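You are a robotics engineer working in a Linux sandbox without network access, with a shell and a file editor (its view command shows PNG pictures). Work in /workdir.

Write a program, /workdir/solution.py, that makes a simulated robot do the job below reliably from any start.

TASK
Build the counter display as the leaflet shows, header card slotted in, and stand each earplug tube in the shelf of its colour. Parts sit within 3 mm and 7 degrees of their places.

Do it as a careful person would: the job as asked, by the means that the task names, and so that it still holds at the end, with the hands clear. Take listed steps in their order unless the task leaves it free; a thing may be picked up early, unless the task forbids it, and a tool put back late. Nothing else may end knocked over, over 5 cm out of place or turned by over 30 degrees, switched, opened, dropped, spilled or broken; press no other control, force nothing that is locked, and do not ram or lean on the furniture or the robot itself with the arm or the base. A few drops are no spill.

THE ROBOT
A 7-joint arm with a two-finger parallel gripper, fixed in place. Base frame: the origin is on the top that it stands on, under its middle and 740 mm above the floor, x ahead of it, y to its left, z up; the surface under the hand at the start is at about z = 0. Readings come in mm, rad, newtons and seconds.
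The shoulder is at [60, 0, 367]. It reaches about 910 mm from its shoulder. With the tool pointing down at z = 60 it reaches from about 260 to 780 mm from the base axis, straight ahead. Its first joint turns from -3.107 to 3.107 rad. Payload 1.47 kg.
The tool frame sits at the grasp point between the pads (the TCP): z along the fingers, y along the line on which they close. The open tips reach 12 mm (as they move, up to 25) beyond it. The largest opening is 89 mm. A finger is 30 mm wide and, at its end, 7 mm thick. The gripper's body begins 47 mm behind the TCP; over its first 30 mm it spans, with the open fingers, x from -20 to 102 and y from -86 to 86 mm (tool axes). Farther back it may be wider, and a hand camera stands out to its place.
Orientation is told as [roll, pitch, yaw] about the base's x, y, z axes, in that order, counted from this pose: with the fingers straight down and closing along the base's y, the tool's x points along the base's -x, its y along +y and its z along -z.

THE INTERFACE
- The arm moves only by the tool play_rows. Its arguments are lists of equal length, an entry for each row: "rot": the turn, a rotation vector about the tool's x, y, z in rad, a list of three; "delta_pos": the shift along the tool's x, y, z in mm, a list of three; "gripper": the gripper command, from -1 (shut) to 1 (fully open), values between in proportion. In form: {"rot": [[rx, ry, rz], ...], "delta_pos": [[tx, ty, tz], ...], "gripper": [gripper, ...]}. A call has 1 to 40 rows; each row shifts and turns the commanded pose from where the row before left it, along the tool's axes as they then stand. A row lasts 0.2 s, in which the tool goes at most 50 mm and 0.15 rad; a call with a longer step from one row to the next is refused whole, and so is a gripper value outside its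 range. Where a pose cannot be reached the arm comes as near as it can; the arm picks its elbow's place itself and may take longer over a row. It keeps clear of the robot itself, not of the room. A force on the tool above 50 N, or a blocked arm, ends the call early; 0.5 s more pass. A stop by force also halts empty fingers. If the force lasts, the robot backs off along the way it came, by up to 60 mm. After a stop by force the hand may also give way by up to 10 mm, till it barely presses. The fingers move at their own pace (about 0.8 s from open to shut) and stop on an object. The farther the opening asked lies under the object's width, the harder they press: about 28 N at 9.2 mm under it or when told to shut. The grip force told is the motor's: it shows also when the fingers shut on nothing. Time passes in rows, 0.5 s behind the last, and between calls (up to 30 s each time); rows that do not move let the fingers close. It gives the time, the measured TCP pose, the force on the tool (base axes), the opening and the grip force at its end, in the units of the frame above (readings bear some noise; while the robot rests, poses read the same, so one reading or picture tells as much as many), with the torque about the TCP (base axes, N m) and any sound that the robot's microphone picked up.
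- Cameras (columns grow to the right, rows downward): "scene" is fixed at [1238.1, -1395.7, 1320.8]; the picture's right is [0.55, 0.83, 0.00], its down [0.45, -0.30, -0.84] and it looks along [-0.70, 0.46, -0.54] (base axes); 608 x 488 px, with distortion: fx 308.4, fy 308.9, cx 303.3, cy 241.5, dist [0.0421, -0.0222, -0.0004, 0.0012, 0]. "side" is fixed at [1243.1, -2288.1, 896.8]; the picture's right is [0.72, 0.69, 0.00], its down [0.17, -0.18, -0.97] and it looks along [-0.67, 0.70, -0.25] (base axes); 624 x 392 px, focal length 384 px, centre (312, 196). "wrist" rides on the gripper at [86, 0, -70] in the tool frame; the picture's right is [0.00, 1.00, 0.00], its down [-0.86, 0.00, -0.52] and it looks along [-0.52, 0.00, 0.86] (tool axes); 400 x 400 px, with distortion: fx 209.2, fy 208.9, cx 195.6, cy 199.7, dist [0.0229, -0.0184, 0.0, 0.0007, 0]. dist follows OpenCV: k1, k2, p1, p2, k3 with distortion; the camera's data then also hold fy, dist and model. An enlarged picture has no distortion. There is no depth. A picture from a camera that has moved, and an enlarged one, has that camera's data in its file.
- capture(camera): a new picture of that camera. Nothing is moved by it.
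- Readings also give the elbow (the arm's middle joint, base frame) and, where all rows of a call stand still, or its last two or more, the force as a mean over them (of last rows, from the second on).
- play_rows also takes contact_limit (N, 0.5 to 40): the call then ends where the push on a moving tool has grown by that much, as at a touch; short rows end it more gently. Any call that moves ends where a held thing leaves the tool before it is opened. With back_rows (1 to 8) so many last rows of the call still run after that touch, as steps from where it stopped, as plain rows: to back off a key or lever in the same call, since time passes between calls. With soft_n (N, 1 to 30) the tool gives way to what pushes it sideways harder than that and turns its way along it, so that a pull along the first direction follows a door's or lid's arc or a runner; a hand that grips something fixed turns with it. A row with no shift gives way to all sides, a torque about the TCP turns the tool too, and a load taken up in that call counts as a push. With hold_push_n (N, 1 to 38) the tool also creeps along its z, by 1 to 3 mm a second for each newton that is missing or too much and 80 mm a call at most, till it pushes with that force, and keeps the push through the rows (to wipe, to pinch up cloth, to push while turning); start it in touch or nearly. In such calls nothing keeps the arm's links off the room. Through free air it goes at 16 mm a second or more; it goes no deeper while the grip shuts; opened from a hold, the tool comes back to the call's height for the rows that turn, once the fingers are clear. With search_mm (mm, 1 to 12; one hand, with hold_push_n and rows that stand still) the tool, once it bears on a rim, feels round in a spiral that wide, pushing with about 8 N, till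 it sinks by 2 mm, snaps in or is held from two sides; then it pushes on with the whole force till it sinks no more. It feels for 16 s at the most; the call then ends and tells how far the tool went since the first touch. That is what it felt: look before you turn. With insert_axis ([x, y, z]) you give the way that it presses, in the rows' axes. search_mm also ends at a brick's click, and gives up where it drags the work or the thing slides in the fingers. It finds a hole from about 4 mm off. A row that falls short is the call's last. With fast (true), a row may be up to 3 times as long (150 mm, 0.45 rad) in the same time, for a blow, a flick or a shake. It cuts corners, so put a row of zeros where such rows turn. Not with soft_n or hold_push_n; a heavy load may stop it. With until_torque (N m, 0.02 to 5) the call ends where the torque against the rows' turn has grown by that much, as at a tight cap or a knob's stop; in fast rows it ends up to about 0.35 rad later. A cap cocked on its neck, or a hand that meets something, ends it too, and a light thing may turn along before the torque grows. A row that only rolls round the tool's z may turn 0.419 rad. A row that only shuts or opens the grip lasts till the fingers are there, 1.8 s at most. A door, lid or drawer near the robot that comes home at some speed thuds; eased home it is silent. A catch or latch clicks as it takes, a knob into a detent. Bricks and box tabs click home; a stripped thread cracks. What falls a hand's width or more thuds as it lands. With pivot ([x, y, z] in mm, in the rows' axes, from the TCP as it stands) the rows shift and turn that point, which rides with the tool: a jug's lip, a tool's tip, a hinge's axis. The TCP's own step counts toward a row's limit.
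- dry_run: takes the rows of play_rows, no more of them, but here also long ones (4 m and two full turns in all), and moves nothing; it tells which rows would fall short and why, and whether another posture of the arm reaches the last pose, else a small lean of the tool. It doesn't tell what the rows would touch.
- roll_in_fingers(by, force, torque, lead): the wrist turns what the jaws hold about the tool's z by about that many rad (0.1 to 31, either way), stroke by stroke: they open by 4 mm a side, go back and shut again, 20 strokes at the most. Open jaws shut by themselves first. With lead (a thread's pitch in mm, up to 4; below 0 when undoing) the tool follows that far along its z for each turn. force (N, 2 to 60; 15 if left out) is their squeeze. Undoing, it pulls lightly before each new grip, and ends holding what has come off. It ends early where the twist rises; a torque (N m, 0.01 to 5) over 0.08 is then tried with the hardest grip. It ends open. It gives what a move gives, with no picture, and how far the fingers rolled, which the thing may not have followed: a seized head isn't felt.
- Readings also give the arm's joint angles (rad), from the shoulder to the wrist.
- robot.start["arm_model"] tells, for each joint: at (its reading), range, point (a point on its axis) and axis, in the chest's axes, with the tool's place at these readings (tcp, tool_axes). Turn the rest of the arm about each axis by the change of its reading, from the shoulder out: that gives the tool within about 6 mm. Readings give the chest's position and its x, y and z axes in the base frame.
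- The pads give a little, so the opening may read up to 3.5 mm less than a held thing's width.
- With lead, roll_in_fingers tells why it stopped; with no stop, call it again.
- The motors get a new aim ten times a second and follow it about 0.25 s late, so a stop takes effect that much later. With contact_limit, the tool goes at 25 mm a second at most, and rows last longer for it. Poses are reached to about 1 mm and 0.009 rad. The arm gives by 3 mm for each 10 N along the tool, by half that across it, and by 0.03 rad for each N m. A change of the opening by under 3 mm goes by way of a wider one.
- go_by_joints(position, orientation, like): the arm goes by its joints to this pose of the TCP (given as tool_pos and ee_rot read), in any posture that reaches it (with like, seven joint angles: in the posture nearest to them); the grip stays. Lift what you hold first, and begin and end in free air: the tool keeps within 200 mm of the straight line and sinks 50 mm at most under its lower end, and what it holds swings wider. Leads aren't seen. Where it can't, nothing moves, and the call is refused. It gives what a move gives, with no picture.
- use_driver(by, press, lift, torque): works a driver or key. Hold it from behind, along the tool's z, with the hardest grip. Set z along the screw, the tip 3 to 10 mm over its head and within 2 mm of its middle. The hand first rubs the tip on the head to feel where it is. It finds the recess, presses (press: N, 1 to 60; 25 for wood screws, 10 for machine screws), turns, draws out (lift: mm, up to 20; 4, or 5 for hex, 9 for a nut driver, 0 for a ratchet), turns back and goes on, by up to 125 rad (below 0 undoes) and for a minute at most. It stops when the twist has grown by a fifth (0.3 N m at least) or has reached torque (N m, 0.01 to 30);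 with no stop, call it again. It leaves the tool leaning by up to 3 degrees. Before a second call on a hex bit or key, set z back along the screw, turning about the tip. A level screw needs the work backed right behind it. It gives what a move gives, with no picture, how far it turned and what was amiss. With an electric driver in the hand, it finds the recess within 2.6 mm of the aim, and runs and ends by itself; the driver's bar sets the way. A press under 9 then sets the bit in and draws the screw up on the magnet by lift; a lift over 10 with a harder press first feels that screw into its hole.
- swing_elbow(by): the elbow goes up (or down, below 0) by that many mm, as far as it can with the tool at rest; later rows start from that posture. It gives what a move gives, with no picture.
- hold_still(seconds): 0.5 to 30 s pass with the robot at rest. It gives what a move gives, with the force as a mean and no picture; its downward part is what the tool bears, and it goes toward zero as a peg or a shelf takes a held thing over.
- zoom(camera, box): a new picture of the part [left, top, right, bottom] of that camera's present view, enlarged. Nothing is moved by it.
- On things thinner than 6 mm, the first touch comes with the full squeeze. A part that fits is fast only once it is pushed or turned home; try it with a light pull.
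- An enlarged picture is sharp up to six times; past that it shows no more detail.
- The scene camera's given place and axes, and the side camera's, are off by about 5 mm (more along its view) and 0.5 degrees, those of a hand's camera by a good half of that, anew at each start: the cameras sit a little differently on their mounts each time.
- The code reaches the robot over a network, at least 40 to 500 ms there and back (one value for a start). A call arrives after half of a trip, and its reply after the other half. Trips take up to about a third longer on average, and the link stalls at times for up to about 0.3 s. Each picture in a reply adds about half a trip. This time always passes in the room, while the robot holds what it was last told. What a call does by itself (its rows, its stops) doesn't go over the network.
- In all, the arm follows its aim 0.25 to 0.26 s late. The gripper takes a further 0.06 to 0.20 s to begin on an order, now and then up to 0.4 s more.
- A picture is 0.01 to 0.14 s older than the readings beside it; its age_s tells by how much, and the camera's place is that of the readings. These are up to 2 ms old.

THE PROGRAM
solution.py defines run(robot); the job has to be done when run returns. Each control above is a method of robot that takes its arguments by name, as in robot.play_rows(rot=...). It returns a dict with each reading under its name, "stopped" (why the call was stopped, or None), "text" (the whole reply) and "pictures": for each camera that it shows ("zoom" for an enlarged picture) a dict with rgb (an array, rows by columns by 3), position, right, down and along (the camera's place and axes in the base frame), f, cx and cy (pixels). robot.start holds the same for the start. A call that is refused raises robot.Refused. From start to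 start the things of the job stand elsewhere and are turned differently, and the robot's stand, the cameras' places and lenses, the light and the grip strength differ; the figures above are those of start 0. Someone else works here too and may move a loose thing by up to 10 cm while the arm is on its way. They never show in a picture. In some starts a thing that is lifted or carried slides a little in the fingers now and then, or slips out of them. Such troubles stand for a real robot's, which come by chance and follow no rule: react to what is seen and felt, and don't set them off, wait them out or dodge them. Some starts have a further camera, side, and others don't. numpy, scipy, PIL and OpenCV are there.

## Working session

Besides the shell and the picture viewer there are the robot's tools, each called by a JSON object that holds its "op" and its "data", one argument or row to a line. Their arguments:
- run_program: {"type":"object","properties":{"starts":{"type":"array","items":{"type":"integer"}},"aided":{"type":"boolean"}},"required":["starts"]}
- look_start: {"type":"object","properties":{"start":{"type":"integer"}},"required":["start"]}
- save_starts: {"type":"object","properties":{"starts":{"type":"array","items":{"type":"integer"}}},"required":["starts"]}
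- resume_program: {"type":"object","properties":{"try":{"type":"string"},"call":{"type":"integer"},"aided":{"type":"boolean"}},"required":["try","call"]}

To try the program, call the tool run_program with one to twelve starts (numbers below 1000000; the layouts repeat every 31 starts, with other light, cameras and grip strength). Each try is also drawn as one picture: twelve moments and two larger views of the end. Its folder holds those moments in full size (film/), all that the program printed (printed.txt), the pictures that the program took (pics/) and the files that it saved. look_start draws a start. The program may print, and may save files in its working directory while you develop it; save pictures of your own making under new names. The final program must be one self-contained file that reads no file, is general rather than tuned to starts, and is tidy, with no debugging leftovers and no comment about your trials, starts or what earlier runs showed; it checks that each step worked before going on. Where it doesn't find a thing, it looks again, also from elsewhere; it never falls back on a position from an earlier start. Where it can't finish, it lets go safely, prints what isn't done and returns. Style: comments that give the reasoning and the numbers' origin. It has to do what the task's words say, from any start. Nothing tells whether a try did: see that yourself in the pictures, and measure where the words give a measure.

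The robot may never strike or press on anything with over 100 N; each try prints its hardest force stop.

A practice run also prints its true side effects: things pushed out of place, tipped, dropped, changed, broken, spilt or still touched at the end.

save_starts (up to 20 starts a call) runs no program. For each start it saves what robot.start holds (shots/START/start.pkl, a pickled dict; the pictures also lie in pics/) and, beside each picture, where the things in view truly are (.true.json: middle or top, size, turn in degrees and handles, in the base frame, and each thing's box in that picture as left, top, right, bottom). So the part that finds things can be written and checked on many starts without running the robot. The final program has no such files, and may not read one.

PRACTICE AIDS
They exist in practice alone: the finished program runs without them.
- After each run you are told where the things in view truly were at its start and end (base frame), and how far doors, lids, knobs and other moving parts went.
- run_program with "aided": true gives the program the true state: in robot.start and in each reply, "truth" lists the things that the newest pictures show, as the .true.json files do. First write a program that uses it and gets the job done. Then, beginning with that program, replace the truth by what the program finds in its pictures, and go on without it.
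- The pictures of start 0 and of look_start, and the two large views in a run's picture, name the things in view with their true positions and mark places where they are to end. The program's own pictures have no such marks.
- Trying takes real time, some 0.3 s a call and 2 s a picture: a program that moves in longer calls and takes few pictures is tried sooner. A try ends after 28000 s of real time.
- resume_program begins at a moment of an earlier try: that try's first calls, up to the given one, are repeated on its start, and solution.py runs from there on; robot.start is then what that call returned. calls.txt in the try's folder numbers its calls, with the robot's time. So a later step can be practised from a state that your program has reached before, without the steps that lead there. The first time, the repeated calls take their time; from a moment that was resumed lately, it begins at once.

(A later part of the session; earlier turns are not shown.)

```bash
cd /workdir && ls && cat build.sh && wc -l src/[a-jz]_*.py && cat src/z_dev.py && cat summ.py
```

```text
__pycache__
build.sh
det.py
dev.py
drops.py
ds.py
feas.py
lib0.py
lint.py
mont.py
o0.txt
o1.txt
ortho.py
pics
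runs
shots
solution.py
src
src_013
start0
summ.py
t.py
t2.py
t3.py
t4.py
tab.py
v
#!/bin/bash
# build.sh [dev]
cd /workdir; cat src/[a-s]_*.py > solution.py
[ "$1" = dev ] && cat src/z_dev.py >> solution.py
python3 -m py_compile solution.py && python3 -m pyflakes solution.py 2>/dev/null; wc -l solution.py
    96 src/a_head.py
   156 src/b_arm.py
    71 src/c_boxes.py
   199 src/d_vision.py
   116 src/d_wedges.py
   154 src/e_parts.py
   160 src/f_find.py
   339 src/g_plan.py
   209 src/h_work.py
   201 src/i_build.py
    82 src/j_run.py
    97 src/z_dev.py
  1880 total


# ---- development only ----
import pickle, time, traceback
SABOTAGE = []
_run = run
def run(robot):
    log = open('log.txt', 'w'); PICS = []; state = {'stack': [], 'n': 0}
    np.set_printoptions(precision=1, suppress=True, linewidth=200)
    def say(*a):
        b = state.get('b')
        print(f"{b.arm.reply['t']:6.0f}" if b else '', *a, file=log, flush=True)
    def B(T):
        w = state['b'].world
        if T is None: return None
        L = inv(w.board) @ T
        return f"{L[:3,3]} tilt{np.degrees(np.arccos(np.clip(abs(L[2,2]),0,1))):.0f}{'v' if L[2,2]<0 else ''} yaw{np.degrees(np.arctan2(L[1,0],L[0,0])):.0f}"
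    class R:
        start = robot.start; Refused = robot.Refused
        def __getattr__(s, n):
            def f(**k):
                try: r = getattr(robot, n)(**k)
                except robot.Refused as e: say('   REFUSED', n, str(e)[:150]); raise
                state['n'] += 1
                if n == 'zoom': state['zoom'] = r
                if 'hold_push_n' in k: say('    push', str(r['stopped'])[17:50], 'z', round(r['tool_pos'][2] - state['z'], 1), 'F', r['force'])
                elif (r.get('stopped') and 'as was asked' not in r['stopped']) or 'sound' in r['text']:
                    say('   ', n, {x: y for x, y in k.items() if x in ('contact_limit',)}, str(r.get('stopped'))[:110], r.get('sound', ''), 'op', r.get('opening'), 'F', r.get('force'))
                if 'tool_pos' in r: state['z'] = r['tool_pos'][2]
                return r
            return f
    def truth_of(T, th):
        kind = type(th).__name__
        tr = [t for t in state['zoom'].get('truth') or [] if kind.lower() in t['name']]
        if not tr or T is None: return ''
        c = apply(T, {'Tube': (0, 0, 3.5), 'Side': (0, 0, 65), 'Card': (0, 0, 40), 'Shelf': (0, 0, 0)}[kind])
        t = min(tr, key=lambda t: np.linalg.norm(t['centre'] - c))
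        return f"[err {(c - t['centre']) @ state['b'].world.board[:3,:3]} tilt {np.degrees(np.arccos(np.clip(T[2,2],-1,1))):.0f}/{t.get('tilt')}]"
    def wrap(cls, name, after=None, before=None):
        old = getattr(cls, name)
        def new(self, *a, **k):
            if isinstance(self, Scout): state['b'] = self
            x = before(self, *a, **k) if before else None
            state['stack'].append(name)
            try: r = old(self, *a, **k)
            finally: state['stack'].pop()
            if after: after(self, r, x, *a, **k)
            return r
        setattr(cls, name, new)
    def pic(s, p, x, *a, **k):
        z = state['zoom']; w = s.world; state['fit'] = None
        PICS.append(dict(tag='/'.join(state['stack']), data=z['pictures']['zoom'], tool=p.tool, opening=s.arm.opening, truth=z.get('truth'), t=s.arm.reply['t'], n=state['n'],
                         held=s.held and (w.parts + w.tubes).index(s.held), hold=s.held and s.hold.tool, mount=s.lens.mount, cast=s.lens.cast,
                         world=w and (w.board, w.plinth, w.leaflet, [(type(t).__name__, t.colour, t.pose, t.placed) for t in w.parts + w.tubes])))
    wrap(Scout, 'picture', pic)
    wrap(EdgeSearch, 'best', lambda s, r, *a, **k: state.update(fit=r))
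    g = globals(); oldplausible = g['plausible']
    def plausible2(thing, seen, hiding):
        r = oldplausible(thing, seen, hiding); state['fit'] = seen
        if not r or not thing.colour: say('  plausible', thing, r, fs(), f'{seen.score:.0f}', B(seen.pose))
        return r
    g['plausible'] = plausible2
    def fs(): f = state.get('fit'); return f"#{len(PICS)-1} " + (f"{f.share:.2f}/{f.sought:.0f}" if f else '')
    for n in ('get_bearings', 'survey'): wrap(Scout, n)
    wrap(Builder, 'inspect'); wrap(Builder, 'put')
    wrap(Scout, 'look_closely', lambda s, r, x, t: say('  close', t, fs(), B(t.pose), truth_of(t.pose, t)))
    wrap(Scout, 'locate', lambda s, r, x, p: say('LOCATE', len(p), '; '.join(f"{t} {B(t.pose)}" for t in s.world.shelves + s.world.tubes if not t.placed)))
    def picked(s, r, x, thing, *a):
        say('  picked', s.arm.opening if s.held else 'NO')
        if s.held and SABOTAGE and isinstance(thing, SABOTAGE[0][0]):
            if SABOTAGE[0][1] > 0: SABOTAGE[0] = (SABOTAGE[0][0], SABOTAGE[0][1] - 1); return
            SABOTAGE.pop(0); rng = np.random.default_rng(int(abs(s.world.board[0, 3]) * 1000)); a = s.arm
            spin = s.hold.width > 20
            a.move(shifted(a.aim, rng.uniform(0, 25) * EZ + rng.normal(0, 8, 3) * [1, 1, 0]) @ pose(axes=turn(rng.normal(0, 1, 3) * [.25 + .3 * spin, .1, .15])))
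            a.holding = None; a.grip = 1.0; a.play([a.aim], rest=5); a.move(raised(a.aim, 60)); say('  SABOTAGE')
            raise Dropped('sabotage')
    wrap(Builder, 'pick', picked,
         lambda s, t, gr, aside: say('PICK', t, B(t.pose), 'tool', B(gr.frame @ gr.approach), f"cost {gr.cost:.1f} open {gr.opening:.0f}", 'askew' * (not gr.hold.square), 'aside' * aside, 'call', state['n']))
    wrap(Builder, 'look_again', lambda s, r, x, t, f: say('  again', fs(), (r - f)[:3, 3], truth_of(r, t)))
    def inhand(s, r, x):
        T = s.arm.tool @ inv(s.hold.tool); E = s.arm.tool @ inv(x)
        say('  inhand', fs(), 'used', (T - E)[:3, 3] @ s.arm.tool[:3, :3], f"{np.degrees(gap(T,E)[1]):.1f}", 'op', s.arm.opening, truth_of(T, s.held))
    wrap(Builder, 'look_in_hand', inhand, lambda s: s.hold.tool)
    wrap(Builder, 'choose_place', lambda s, r, x, **k: say('PUT', s.held, 'final' if r.final else 'spot', B(r.pose), 'tool', B(r.pose @ s.hold.tool), 'MISS%d' % s.misses if s.misses else ''))
    wrap(Builder, 'press_home', lambda s, r, x, tool: say(f'  home {x:.1f}', (s.arm.tool - tool)[:3, 3] @ s.world.board[:3, :3]), lambda s, tool: s.arm.tool[2, 3] - tool[2, 3])
    wrap(Builder, 'sits', lambda s, r, x, t: say('  sits', t, r, fs(), f"{apart(t, state['fit'].pose, t.pose):.1f}", truth_of(t.pose, t), 'plinth', B(s.world.plinth)[:16]))
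    oldprint = print
    def pr(*a, **k):
        if 'file' in k: return oldprint(*a, **k)
        say('!!!!', *a)
        if not a[0].startswith('Trying'): oldprint(*a)
    g['print'] = pr
    t0 = time.process_time()
    try: _run(R())
    except Exception: traceback.print_exc(file=log); oldprint('CRASH', traceback.format_exc()[-300:])
    say('cpu', round(time.process_time() - t0), 'calls', state['n'], 'pics', len(PICS))
    pickle.dump(PICS, open('pics.pkl', 'wb')); log.close()
import sys,glob,re
# summ.py RUN : one block of anomalies per start
for d in sorted(glob.glob(f'/workdir/runs/{sys.argv[1]}*')):
    try: L=open(d+'/log.txt').read().split('\n')
    except Exception: print(d,'no log');continue
    s=int(d.split('start')[1]);o=[]
    for l in L:
        l=re.sub(' +',' ',l.strip())
        if '!!!!' in l: o.append(l.replace('!!!! ','').replace('Trying again: ','').replace('the ','')[:90])
        elif 'REFUSED' in l or 'Error' in l or 'play_rows' in l or 'go_by' in l: o.append(l[:110])
    print(f'{s} (L{s%31})',f"srch{sum('pushsearch' in l for l in L)}",' | '.join(o),L[-2].strip()[-28:])
```

```bash
cd /workdir && cat src/i_build.py src/j_run.py
```

```text
# ---------------------------------------------------------------------------
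# Handling the parts
# ---------------------------------------------------------------------------
# Where a thing is aimed beside its place, miss after miss.  The chamfers take up 1.5 mm.
PECKS = np.array([(0, 0, 0), (0, 0, 0), (0, 2.2, 0), (0, -2.2, 0), (2.2, 0, 0), (-2.2, 0, 0)])


def apart(thing, A, B):
    """How far the thing moves from the one pose to the other."""
    return np.linalg.norm(apply(A, thing.marks) - apply(B, thing.marks), axis=1).max()


class Builder(Scout):
    def __init__(self, robot):
        super().__init__(robot)
        self.aside = False  # whether the held thing is only to be put out of the way
        self.misses = 0     # how often it has not gone into its place
        self.stale = False  # whether something may have moved since the last survey
        self.doubted = []   # poses at which a close look did not show what a survey had found

    def look_again(self, thing, frame):
        """The thing's pose from close by, just before the grasp: someone may have moved it."""
        picture, hiding = self.picture(apply(frame, thing.corners)), self.world.hiding(thing)
        random, middle = np.random.default_rng(0), apply(frame, thing.marks.mean(0))
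        spread = np.linspace(0, 1, 3000)[:, None]
        turns = spread * random.normal(0, 0.12, (3000, 1)) * EZ
        guesses = moved(frame, spread * random.normal(0, 14, (3000, 3)) * [1, 1, 0], turns, middle)
        seen = EdgeSearch([picture], thing, hiding).best(guesses, 3.0, FLAT)
        if seen.share > thing.sure and (not thing.colour or coloured_share([picture], thing, seen.pose, hiding) > 0.6):
            return seen.pose
        if seen.sought < 25 or any(apart(thing, frame, T) < 6 for T in self.doubted):
            return frame
        self.doubted.append(frame)
        thing.lose()
        raise Failed(f"the {thing} is no longer where it was seen")

    def pick(self, thing, grasp, aside):
        """Takes the thing up, unless it turns out to lie so differently that the grasp needs planning anew."""
        arm, hold = self.arm, grasp.hold
        planned = grasp.frame @ grasp.approach
        self.world.failed.append(planned)
        arm.open_to(grasp.opening)
        self.travel(backed(planned))
        # The camera lies between the fingers' planes, so a plate held by its faces shows only its edge.
        thing.pose = grasp.frame if hold.width < 6 else self.look_again(thing, grasp.frame)
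        tool = thing.pose @ grasp.approach
        far, turned = gap(tool, planned)
        if far > 3 or turned > 0.08:
            self.world.failed.pop()
            return
        self.travel(backed(tool, 30))
        arm.move(tool, step=5, contact_limit=5)
        reached = gap(arm.tool, tool)[0] < 2.5
        if reached:
            arm.open_to(0)
        # The pads give, so the opening reads up to 3.5 mm less than the width.
        if not reached or not max(1.5, hold.width - 3.5) < arm.opening < hold.width + (1.5 if hold.square else 5):
            thing.lose()
            arm.open_to(grasp.opening)
            arm.move(backed(tool), step=15)
            raise Failed(f"the fingers did not get hold of the {thing}")
        self.hold = hold._replace(tool=hold.tool @ pose((inv(tool) @ arm.tool)[:3, 3] * [1, 0, 1]))
        self.held, self.aside, self.misses, arm.holding = thing, aside, 0, arm.opening
        arm.move(raised(arm.aim, LIFT), step=7)
        self.world.failed.pop()

    def look_in_hand(self):
        """Measures how the thing sits in the fingers.

        When the grip fails for a moment, the thing falls a little and swings between the pads."""
        thing, tool, random, count = self.held, self.arm.tool, np.random.default_rng(0), 30000
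        edgeways = self.hold.width < 6
        if self.arm.opening > self.hold.width + 1.5:  # it has rolled and wedges the fingers apart
            self.hold = self.hold._replace(square=False)
        if edgeways and thing is self.world.card:
            return
        expected, grip, closing = tool @ inv(self.hold.tool), apply(tool, (0, 0, 12)), tool[:3, 1]
        down = unit(closing[2] * closing - EZ)
        # Where the pads grip only a narrow strip, it can also roll about that.
        strip, rolls = (tool[:3, 0], 0.0) if edgeways or isinstance(thing, Tube) else (expected[:3, 0], 1.0)
        swing, roll = random.standard_cauchy((2, count, 1))
        shifts = random.exponential(6, (count, 1)) * down + np.cross(random.laplace(0, 2, (count, 3)), closing)
        guesses = moved(expected, shifts, thing.swing * swing * closing + 0.04 * rolls * roll * strip,
                        grip + random.normal(0, 7, (count, 3)))
        guesses[0] = expected

        def unlikeliness(poses):
            motions = poses @ inv(expected)
            turned, shift = np.linalg.norm(turn_of(motions), axis=1), placed(motions, grip[None])[:, 0] - grip
            fall = np.maximum(shift @ down, 0)
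            stray = np.linalg.norm(shift - np.outer(fall, down), axis=1) / (1 + 8 * turned)
            return 3 * np.log1p(turned / 0.03) + 1.5 * np.log1p(fall / 2) + 3 * np.log1p(stray ** 2) + (shift @ closing / 0.6) ** 2

        edges = thing.edges
        if edgeways:  # only the short edges across a side's steps tell anything
            edges = edges[np.abs(edges[:, 3]) > 0.9] * np.append(np.ones(14), 2).astype(np.float32)
        points = placed(guesses[:12], edges[:, :3]).reshape(-1, 3)
        picture = self.picture(points[(points - grip) @ tool[:3, 0] > 0] if edgeways else points)
        seen = EdgeSearch([picture], thing, edges=edges).best(guesses, 2.0, (1, 0.3, 1, rolls, 1, 0),
                                                              np.column_stack([strip, closing, np.cross(strip, closing)]), unlikeliness)
        if apart(thing, seen.pose, expected) > (1.5 if isinstance(thing, Tube) else 2.5):  # less is the picture's own error
            self.hold = self.hold._replace(tool=inv(seen.pose) @ tool)

    def choose_place(self, final=True):
        """The thing's seat, else a free spot; if it can't be laid down properly, it is lowered as it hangs."""
        thing, world = self.held, self.world
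        hanging = lies(thing, TOOL_DOWN @ self.hold.tool[:3, :3].T, 30)
        place, _ = world.best_place(thing, self.hold, world.seats(thing) if final and not self.aside else None,
                                    lambda: world.spots(thing, LIES[type(thing)] * final + hanging), world.solids(thing))
        if place is None:
            raise Failed(f"there is no place for the {thing} as it is held")
        return place

    def put(self, place):
        """Sets the held thing down there, unless it has slid so far that the place has to be chosen anew."""
        arm, thing, world, before = self.arm, self.held, self.world, self.hold.tool
        world.failed.append(place.pose @ before)
        self.travel(raised(place.pose @ before, thing.depth + 30))
        self.look_in_hand()
        far, turned = gap(before, self.hold.tool)
        if far > 4 or turned > 0.08 or (place.final and not self.hold.square):
            world.failed.pop()
            return
        tool = shifted(place.pose, world.board[:3, :3] @ PECKS[self.misses % len(PECKS)]) @ self.hold.tool
        above = raised(tool, thing.depth + 12)
        self.travel(above)
        arm.move(raised(tool, -2 if place.within < np.inf else -10), step=5, contact_limit=4)
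        if place.within < np.inf and self.press_home(tool) > place.within:
            arm.move(raised(arm.aim, max(0, above[2, 3] + 18 - arm.aim[2, 3])), step=7)
            self.check_display([self.picture()])
            self.misses += 1
            if self.misses % len(PECKS) == 0:
                raise Failed(f"the {thing} did not go into its place")
            world.failed.pop()
            return
        world.failed.pop()
        self.let_go(place.pose)
        if place.final:
            thing.placed = True
            self.inspect(thing)
        else:  # it may roll, turn or topple
            thing.lose()
            self.stale = True

    def press_home(self, tool):
        """A push takes the thing over the chamfers.  Tells how far above its place it stays."""
        arm = self.arm
        left = arm.tool[2, 3] - tool[2, 3]
        while left > 1.2:
            arm.play([arm.aim], rest=5, hold_push_n=12, insert_axis=(-EZ @ arm.aim[:3, :3]).tolist())
            arm.play([], rest=1)
            before, left = left, arm.tool[2, 3] - tool[2, 3]
            if before - left < 4.5:  # the arm's own give is 3.6 mm
                break
        return left

    def let_go(self, T):
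        """The fingers open as wide as there is room for, and draw back along themselves."""
        arm, thing, width = self.arm, self.held, self.hold.width
        roomy = hand_boxes(min(width + SLACKS[0], FULL_OPENING)).clearance([raised(arm.aim, 2)], self.world.solids(thing), 3)[0] > 2
        thing.pose, thing.last, self.held = T, T, None
        arm.open_to(width + SLACKS[not roomy])
        arm.move(backed(raised(arm.aim, 1), 30), step=8)
        arm.move(backed(arm.aim, BACK_OFF - 30))

    def check_display(self, pictures):
        """The plinth has play between its corner blocks and the shelves on their tabs: measures them anew."""
        world = self.world
        carried = self.moving_boxes().at(self.arm.tool) if self.held else NOTHING
        self.check_plinth(pictures, world.hiding(self.held) + carried)
        for shelf in world.shelves:
            if shelf.placed:
                seen = EdgeSearch(pictures, shelf, world.hiding(shelf, self.held) + carried).best(shelf.pose, 1.5, FLAT)
                if seen.share > shelf.sure and seen.sought > 200 and apart(shelf, seen.pose, world.seat(shelf)) < 3.5:
                    motion = seen.pose @ inv(shelf.pose)
                    for thing in [shelf] + world.tubes:
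                        if thing.placed and thing.colour == shelf.colour:
                            thing.pose = motion @ thing.pose

    def inspect(self, *things):
        """Looks at the display from the front and confirms that these things sit as they should."""
        world = self.world
        self.arm.open_to(FULL_OPENING)
        pictures = self.views(world.board, [((0, -160, 280), (0, 0, 70))],
                              around=apply(world.board, np.vstack([block(-150, 150, -130, 0, 11, 20), (0, 57, 150)])))
        if not pictures:
            raise Failed("the hand can't get in front of the display")
        self.check_display(pictures)
        amiss = [thing for thing in things if not self.sits(thing)]
        for thing in amiss:
            thing.lose()
        if amiss:
            raise Failed(f"the {amiss[0]} does not sit in its place")

    def sits(self, thing):
        """Whether its edges show at its seat: within the task's 3 mm and the picture's own error."""
        picture = self.picture(apply(thing.pose, thing.corners))
        seen = EdgeSearch([picture], thing, self.world.hiding(thing)).best(thing.pose, 2.0, FLAT)
        return seen.share > 0.55 * thing.sure and apart(thing, seen.pose, thing.pose) < 5


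# ---------------------------------------------------------------------------
# The job
# ---------------------------------------------------------------------------
def next_move(world):
    """What to take next, by which grasp, and whether it is only to be put aside; None when all is done.

    The leaflet's order is: sides, shelves from the bottom up, card, tubes."""
    steps = [world.sides, *([part] for part in world.shelves + [world.card]), world.tubes]
    wanted = next(filter(None, ([thing for thing in step if not thing.placed] for step in steps)), None)
    if not wanted:
        return None
    known = [thing for thing in wanted if thing.pose is not None]
    if not known or (wanted[0] in world.sides and len(known) < len(wanted)):
        raise Failed(f"the {wanted[0]} was not found")
    for thing in world.in_the_way(known[0]) if known[0] in world.parts else ():
        if grasp := world.plan(thing, aside=True):
            return thing, grasp, True
    for thing in known:
        if grasp := world.plan(thing):
            return thing, grasp, False
    # Nothing can be grasped as things stand, so the neighbour that is in the way goes first.
    for thing in known:
        near = sorted((other for other in world.loose() if other is not thing),
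                      key=lambda other: thing.boxes.at(thing.pose).distance(other.pose[:3, 3]).min())[:4]
        for count, other in enumerate(near, 1):
            if world.plan(thing, without=near[:count]) and (grasp := world.plan(other, aside=True)):
                return other, grasp, True
    for thing in known:
        thing.lose()
    raise Failed(f"there is no way to grasp the {known[0]}")


def build(builder):
    builder.get_bearings()
    world, troubles = builder.world, collections.Counter()
    for _ in range(200):  # 15 things take two steps each if all goes well
        try:
            if builder.held:
                builder.put(builder.choose_place())
            elif builder.stale:
                builder.survey()
                builder.stale = False
            elif move := next_move(world):
                builder.pick(*move)
            else:
                return builder.inspect(world.card, *world.tubes)
        except Failed as trouble:
            if isinstance(trouble, Dropped):
                builder.held.last = builder.arm.tool @ inv(builder.hold.tool)
                builder.held.lose()
                builder.held = None
            builder.stale = builder.stale or not builder.held
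            troubles[str(trouble)] += 1
            if troubles[str(trouble)] > 5 or troubles.total() > 20:
                raise
            print(f"Trying again: {trouble}.")
    raise Failed("it took too many attempts")


def give_up(builder):
    """Lays down what is in the hand, takes the hand clear and tells what is left to do."""
    world = builder.world
    try:
        for _ in range(4):
            if builder.held:
                builder.put(builder.choose_place(final=False))
        if world:
            builder.views(world.board, [((0, -100, 390), (0, 0, 0))])
    except Failed as trouble:
        print(f"While clearing the hand: {trouble}.")
    missing = [str(thing) for thing in world.parts + world.tubes if not thing.placed] if world else []
    print("Not in place:", ", ".join(missing) or "everything")


def run(robot):
    builder = Builder(robot)
    try:
        build(builder)
        print("The display is built and filled.")
    except Failed as trouble:
        print(f"Stopped: {trouble}.")
        give_up(builder)
```

{"op": "run_program", "data": {
  "starts": [117,121,120,104,107,112,96,99,98,94,100,105],
  "aided": true
}}

```text
start 117: the program ran to its end; ended at 525 s after 257 calls; force stops 0; side effects: display shelf green is still touched; picture: runs/014_start117/film.png
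truly, at the start (base frame, mm): stepped side middle [220.0, 230.0, 76.0], turned 0.0 degrees; stepped side middle [300.0, 230.0, 76.0], turned 0.0 degrees; display shelf middle [695.0, 260.0, 19.0], turned 0.0 degrees; earplug tube middle [851.0, 200.0, 27.0], turned -29.0 degrees; earplug tube middle [179.0, 177.0, 38.0], turned -136.0 degrees; earplug tube middle [392.0, 349.0, 38.0], turned -102.0 degrees; display shelf middle [695.0, 330.0, 19.0], turned 0.0 degrees; earplug tube middle [159.0, 269.0, 38.0], turned 173.0 degrees; earplug tube middle [347.0, 200.0, 38.0], turned -73.0 degrees; display shelf middle [695.0, 190.0, 19.0], turned 0.0 degrees; earplug tube middle [820.0, 271.0, 27.0], turned 176.0 degrees; earplug tube middle [257.0, 190.0, 38.0], turned -43.0 degrees; header card middle [260.0, 342.0, 51.0], turned 0.0 degrees; display leaflet middle [495.0, 509.0, 133.0], turned 1.0 degrees; towel middle [14.0, 485.0, 20.0], its own corners [[35.0, 388.0, 26.0], [-39.0, 371.0, 3.0], [-36.0, 418.0, 14.0], [128.0, 512.0, 12.0]], 27% lying open; display plinth middle [470.0, 230.0, 19.0], turned 0.0 degrees
truly, at the end (base frame, mm): stepped side middle [397.0, 229.0, 81.0], turned 0.0 degrees; stepped side middle [610.0, 225.0, 28.0], turned 180.0 degrees; display shelf middle [471.0, 183.0, 43.0], turned 0.0 degrees; earplug tube middle [392.0, 349.0, 38.0], turned -102.0 degrees; display shelf middle [473.0, 222.0, 91.0], turned 0.0 degrees; earplug tube middle [347.0, 200.0, 38.0], turned -73.0 degrees; display shelf middle [695.0, 190.0, 19.0], turned 0.0 degrees; header card middle [260.0, 342.0, 51.0], turned 0.0 degrees; display plinth middle [469.0, 229.0, 19.0], turned 0.0 degrees; display board middle [470.0, 230.0, 12.0], turned 0.0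 degrees; display leaflet middle [495.0, 509.0, 133.0], turned 1.0 degrees
Stopped: there is no free way.
While clearing the hand: there is no free way.
Not in place: green shelf, blue shelf, header card, blue tube, blue tube, blue tube, green tube, green tube, green tube, red tube, red tube, red tube

start 121: the program ran to its end; ended at 2734 s after 1395 calls; force stops 7, the hardest at 79 N; side effects: none; picture: runs/014_start121/film.png
truly, at the start (base frame, mm): stepped side middle [247.0, 148.0, 76.0], turned -45.0 degrees; stepped side middle [304.0, 92.0, 76.0], turned -45.0 degrees; display shelf middle [605.0, -166.0, 19.0], turned -45.0 degrees; earplug tube middle [551.0, 83.0, 22.0], turned -117.0 degrees; display shelf middle [728.0, -176.0, 19.0], turned 138.0 degrees; earplug tube middle [274.0, 105.0, 38.0], turned -140.0 degrees; earplug tube middle [611.0, -402.0, 27.0], turned -87.0 degrees; earplug tube middle [473.0, -315.0, 9.0], turned 139.0 degrees; display shelf middle [555.0, -216.0, 19.0], turned -45.0 degrees; earplug tube middle [575.0, -357.0, 38.0], turned 124.0 degrees; earplug tube middle [390.0, 111.0, 38.0], turned -72.0 degrees; earplug tube middle [272.0, -127.0, 27.0], turned 81.0 degrees; header card middle [355.0, 199.0, 51.0], turned -45.0 degrees; display plinth middle [424.0, -28.0, 19.0], turned -45.0 degrees; display board middle [424.0, -28.0, 12.0], turned -45.0 degrees; display leaflet middle [655.0, 126.0, 133.0], turned -45.0 degrees
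truly, at the end (base frame, mm): stepped side middle [557.0, -375.0, 76.0], turned 66.0 degrees; stepped side middle [618.0, -238.0, 76.0], turned 66.0 degrees; display shelf middle [631.0, -322.0, 42.0], turned 66.0 degrees; earplug tube middle [615.0, -359.0, 65.0], turned 122.0 degrees; display shelf middle [595.0, -309.0, 67.0], turned 66.0 degrees; earplug tube middle [580.0, -346.0, 90.0], turned 78.0 degrees; display shelf middle [559.0, -296.0, 92.0], turned 66.0 degrees; earplug tube middle [543.0, -332.0, 115.0], turned -82.0 degrees; header card middle [534.0, -286.0, 129.0], turned 66.0 degrees; display plinth middle [397.0, -158.0, 22.0], turned -22.0 degrees; display board middle [397.0, -157.0, 12.0], turned -23.0 degrees; display leaflet middle [655.0, 126.0, 133.0], turned -45.0 degrees
Stopped: the fingers did not get hold of the header card.
Not in place: header card, blue tube, blue tube, blue tube, green tube, green tube, red tube, red tube, red tube

start 120: the simulator could not run this start; take another

start 104: the simulator could not run this start; take another

start 107: the simulator could not run this start; take another

start 112: the simulator could not run this start; take another

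start 96: the program ran to its end; ended at 3224 s after 1597 calls; force stops 1, the hardest at 60 N; side effects: tube green on the floor; tube blue on the floor; tube blue on the floor; picture: runs/014_start96/film.png
truly, at the start (base frame, mm): stepped side middle [220.0, 180.0, 76.0], turned 0.0 degrees; stepped side middle [300.0, 180.0, 76.0], turned 0.0 degrees; display shelf middle [854.0, 116.0, 13.0], turned -110.0 degrees; earplug tube middle [435.0, 12.0, 9.0], turned 7.0 degrees; earplug tube middle [269.0, 255.0, 38.0], turned 153.0 degrees; display shelf middle [698.0, 243.0, 19.0], turned -23.0 degrees; earplug tube middle [258.0, 136.0, 38.0], turned 144.0 degrees; earplug tube middle [380.0, 305.0, 38.0], turned -172.0 degrees; display shelf middle [695.0, 140.0, 19.0], turned 0.0 degrees; earplug tube middle [778.0, 43.0, 38.0], turned -115.0 degrees; earplug tube middle [276.0, 70.0, 38.0], turned 25.0 degrees; earplug tube middle [432.0, 286.0, 38.0], turned 83.0 degrees; header card middle [260.0, 292.0, 51.0], turned 0.0 degrees; display plinth middle [470.0, 180.0, 19.0], turned 0.0 degrees; display board middle [470.0, 180.0, 12.0], turned 0.0 degrees
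truly, at the end (base frame, mm): stepped side middle [244.0, 58.0, 87.0], turned -16.0 degrees; stepped side middle [388.0, 18.0, 76.0], turned -17.0 degrees; display shelf middle [297.0, -5.0, 48.0], turned 164.0 degrees; earplug tube middle [442.0, -145.0, 9.0], turned -50.0 degrees; display shelf middle [312.0, 31.0, 72.0], turned -16.0 degrees; earplug tube middle [480.0, -120.0, 9.0], turned 11.0 degrees; earplug tube middle [378.0, -92.0, 9.0], turned 179.0 degrees; display shelf middle [327.0, 66.0, 97.0], turned -16.0 degrees; earplug tube middle [491.0, -32.0, 9.0], turned -144.0 degrees; header card middle [342.0, 95.0, 112.0], turned -12.0 degrees; display plinth middle [445.0, 161.0, 19.0], turned -4.0 degrees; display board middle [446.0, 161.0, 12.0], turned -3.0 degrees
Stopped: there is no way to grasp the header card.
Not in place: header card, blue tube, blue tube, blue tube, green tube, green tube, green tube

start 99: the program ran to its end; ended at 882 s after 355 calls; force stops 0; side effects: none; picture: runs/014_start99/film.png
truly, at the start (base frame, mm): stepped side middle [280.0, -70.0, 76.0], turned -90.0 degrees; stepped side middle [280.0, -150.0, 76.0], turned -90.0 degrees; display shelf middle [310.0, -545.0, 19.0], turned -90.0 degrees; earplug tube middle [99.0, -668.0, 27.0], turned 104.0 degrees; earplug tube middle [195.0, -199.0, 38.0], turned 138.0 degrees; display shelf middle [428.0, -331.0, 15.0], turned -90.0 degrees; earplug tube middle [236.0, -186.0, 38.0], turned -28.0 degrees; earplug tube middle [183.0, -710.0, 27.0], turned 91.0 degrees; earplug tube middle [331.0, -183.0, 38.0], turned 11.0 degrees; display shelf middle [242.0, -632.0, 19.0], turned 86.0 degrees; earplug tube middle [302.0, -674.0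, 27.0], turned -110.0 degrees; earplug tube middle [262.0, -104.0, 38.0], turned 144.0 degrees; earplug tube middle [115.0, -608.0, 27.0], turned 84.0 degrees; header card middle [392.0, -110.0, 51.0], turned -90.0 degrees; display plinth middle [280.0, -320.0, 19.0], turned -90.0 degrees; display board middle [280.0, -320.0, 12.0], turned -90.0 degrees
truly, at the end (base frame, mm): stepped side middle [280.0, -245.0, 81.0], turned -90.0 degrees; stepped side middle [280.0, -395.0, 81.0], turned -90.0 degrees; display shelf middle [234.0, -320.0, 47.0], turned -90.0 degrees; earplug tube middle [99.0, -668.0, 27.0], turned 104.0 degrees; earplug tube middle [345.0, -12.0, 38.0], turned 47.0 degrees; earplug tube middle [195.0, -199.0, 38.0], turned 138.0 degrees; display shelf middle [428.0, -331.0, 15.0], turned -90.0 degrees; earplug tube middle [236.0, -186.0, 38.0], turned -28.0 degrees; earplug tube middle [183.0, -710.0, 27.0], turned 91.0 degrees; earplug tube middle [331.0, -183.0, 38.0], turned 11.0 degrees; display shelf middle [242.0, -632.0, 19.0], turned 86.0 degrees; earplug tube middle [302.0, -674.0, 27.0], turned -110.0 degrees; earplug tube middle [262.0, -104.0, 38.0], turned 144.0 degrees; earplug tube middle [115.0, -608.0, 27.0], turned 84.0 degrees; header card middle [392.0, -110.0, 51.0], turned -90.0 degrees; display plinth middle [280.0, -320.0, 19.0], turned -90.0 degrees
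Stopped: there is no way to grasp the green shelf.
Not in place: green shelf, blue shelf, header card, blue tube, blue tube, blue tube, green tube, green tube, green tube, red tube, red tube, red tube

start 98: the program ran to its end; ended at 1652 s after 925 calls; force stops 0; side effects: none; picture: runs/014_start98/film.png
truly, at the start (base frame, mm): stepped side middle [247.0, 148.0, 76.0], turned -45.0 degrees; stepped side middle [304.0, 92.0, 76.0], turned -45.0 degrees; display shelf middle [605.0, -166.0, 19.0], turned -45.0 degrees; earplug tube middle [619.0, -40.0, 38.0], turned 8.0 degrees; earplug tube middle [288.0, 39.0, 38.0], turned -145.0 degrees; display shelf middle [691.0, -258.0, 14.0], turned -135.0 degrees; earplug tube middle [275.0, -105.0, 27.0], turned -168.0 degrees; earplug tube middle [514.0, -342.0, 27.0], turned 105.0 degrees; earplug tube middle [325.0, 59.0, 38.0], turned -162.0 degrees; display shelf middle [555.0, -216.0, 19.0], turned -45.0 degrees; earplug tube middle [624.0, -388.0, 27.0], turned 50.0 degrees; earplug tube middle [373.0, 120.0, 38.0], turned -66.0 degrees; earplug tube middle [668.0, -134.0, 38.0], turned 18.0 degrees; header card middle [355.0, 199.0, 51.0], turned -45.0 degrees; display plinth middle [424.0, -28.0, 19.0], turned -45.0 degrees; display board middle [424.0, -28.0, 12.0], turned -45.0 degrees
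truly, at the end (base frame, mm): stepped side middle [371.0, 24.0, 81.0], turned -45.0 degrees; stepped side middle [477.0, -82.0, 81.0], turned -45.0 degrees; display shelf middle [390.0, -61.0, 47.0], turned -45.0 degrees; earplug tube middle [390.0, -61.0, 70.0], turned 96.0 degrees; earplug tube middle [362.0, -32.0, 70.0], turned 143.0 degrees; earplug tube middle [419.0, -90.0, 70.0], turned 171.0 degrees; display shelf middle [418.0, -35.0, 72.0], turned -45.0 degrees; earplug tube middle [390.0, -8.0, 95.0], turned 165.0 degrees; earplug tube middle [418.0, -36.0, 95.0], turned 121.0 degrees; earplug tube middle [446.0, -65.0, 95.0], turned -104.0 degrees; display shelf middle [445.0, -9.0, 97.0], turned -45.0 degrees; earplug tube middle [417.0, 19.0, 120.0], turned -162.0 degrees; earplug tube middle [445.0, -8.0, 120.0], turned 54.0 degrees; earplug tube middle [473.0, -37.0, 120.0], turned 128.0 degrees; header card middle [464.0, 11.0, 134.0], turned -45.0 degrees; display plinth middle [424.0, -29.0, 19.0], turned -45.0 degrees
Stopped: there is no way to grasp the red tube.
Not in place: red tube

start 94: the simulator could not run this start; take another

start 100: the simulator could not run this start; take another

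start 105: the program ran to its end; ended at 3267 s after 1740 calls; force stops 0; side effects: display header is still touched; picture: runs/014_start105/film.png
truly, at the start (base frame, mm): stepped side middle [70.0, 280.0, 76.0], turned 0.0 degrees; stepped side middle [150.0, 280.0, 76.0], turned 0.0 degrees; display shelf middle [545.0, 310.0, 19.0], turned 0.0 degrees; earplug tube middle [670.0, 261.0, 27.0], turned 83.0 degrees; earplug tube middle [112.0, 255.0, 38.0], turned -163.0 degrees; display shelf middle [545.0, 380.0, 19.0], turned 0.0 degrees; earplug tube middle [233.0, 108.0, 27.0], turned -128.0 degrees; earplug tube middle [601.0, 445.0, 27.0], turned -27.0 degrees; earplug tube middle [634.0, 98.0, 27.0], turned -135.0 degrees; display shelf middle [545.0, 240.0, 19.0], turned 0.0 degrees; earplug tube middle [676.0, 143.0, 27.0], turned -77.0 degrees; earplug tube middle [183.0, 258.0, 38.0], turned 97.0 degrees; earplug tube middle [562.0, 125.0, 27.0], turned -40.0 degrees; header card middle [110.0, 392.0, 51.0], turned 0.0 degrees; display leaflet middle [289.0, 535.0, 133.0], turned 1.0 degrees; display plinth middle [320.0, 280.0, 19.0], turned 0.0 degrees
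truly, at the end (base frame, mm): stepped side middle [176.0, 166.0, 76.0], turned 37.0 degrees; stepped side middle [294.0, 257.0, 92.0], turned 37.0 degrees; display shelf middle [263.0, 175.0, 50.0], turned 37.0 degrees; earplug tube middle [260.0, 173.0, 73.0], turned -109.0 degrees; earplug tube middle [223.0, 148.0, 69.0], turned 158.0 degrees; earplug tube middle [292.0, 197.0, 77.0], turned 49.0 degrees; display shelf middle [240.0, 205.0, 75.0], turned -143.0 degrees; earplug tube middle [206.0, 178.0, 94.0], turned -19.0 degrees; earplug tube middle [242.0, 193.0, 100.0], turned 142.0 degrees; earplug tube middle [269.0, 227.0, 102.0], turned -64.0 degrees; display shelf middle [216.0, 236.0, 100.0], turned -143.0 degrees; earplug tube middle [522.0, 17.0, 20.0], turned -32.0 degrees; earplug tube middle [819.0, -9.0, 9.0], turned 152.0 degrees; earplug tube middle [233.0, 216.0, 94.0], turned -53.0 degrees; header card middle [198.0, 255.0, 138.0], turned 37.0 degrees; display plinth middle [289.0, 217.0, 19.0], turned -34.0 degrees
Stopped: the fingers did not get hold of the green tube.
Not in place: header card, blue tube, green tube, green tube, red tube
```

```bash
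cd /workdir && python3 summ.py 014 | cut -c1-1500; ls runs/014_start120 2>/dev/null | head; du -sh runs/014*; df -h . | tail -1
```

```text
100 (L7) srch0 31 REFUSED go_by_joints it found no way there; nothing moved  no way there; nothing moved
104 (L11) srch0 32 REFUSED go_by_joints it found no way there; nothing moved  no way there; nothing moved
105 (L12) srch0 915 header card does not sit in its place. | 997 header card was not found. | 1309 green tube is no longer where it was seen. | 1456 green tube is no longer where it was seen. | 1601 green tube is no longer where it was seen. | 1950 fingers did not get hold of green tube. | 2066 green tube is no longer where it was seen. | 2146 there is no way to grasp header card. | 2260 header card was not found. | 2604 fingers did not get hold of green tube. | 2752 fingers did not get hold of green tube. | 2908 fingers did not get hold of green tube. | 3062 fingers did not get hold of green tube. | 3261 Stopped: fingers did not get hold of green tube. | 3267 Not in place: header card, blue tube, green tube, green tube, red tube  cpu 951 calls 1740 pics 369
107 (L14) srch0 30 REFUSED go_by_joints it found no way there; nothing moved 152.6   13.8] tilt43v yaw-47
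112 (L19) srch0 44 REFUSED go_by_joints it found no way there; nothing moved  no way there; nothing moved
117 (L24) srch0 386 green shelf does not sit in its place. | 525 there is no free way. | 525 there is no free way. | 525 there is no free way. | 525 there is no free way. | 525 there is no free way. | 525 Stopped: there is no free way. | 525 While clearing hand: there is no free way. | 525 Not in place: green shelf, blue shelf, header card, blue tube, blue tube, blue tube, g 25 cpu 132 calls 257 pics 47
log.txt
pics
printed.txt
solution.py
4.7M	runs/014_start100
4.7M	runs/014_start104
247M	runs/014_start105
4.7M	runs/014_start107
4.3M	runs/014_start112
34M	runs/014_start117
2.3M	runs/014_start120
184M	runs/014_start121
4.5M	runs/014_start94
223M	runs/014_start96
121M	runs/014_start98
61M	runs/014_start99
/dev/vda        252G  4.0G   78G   5% /Traceback (most recent call last):
  File "/workdir/summ.py", line 11, in <module>
    print(f'{s} (L{s%31})',f"srch{sum('pushsearch' in l for l in L)}",' | '.join(o),L[-2].strip()[-28:])
                                                                                    ~^^^^
IndexError: list index out of range
```

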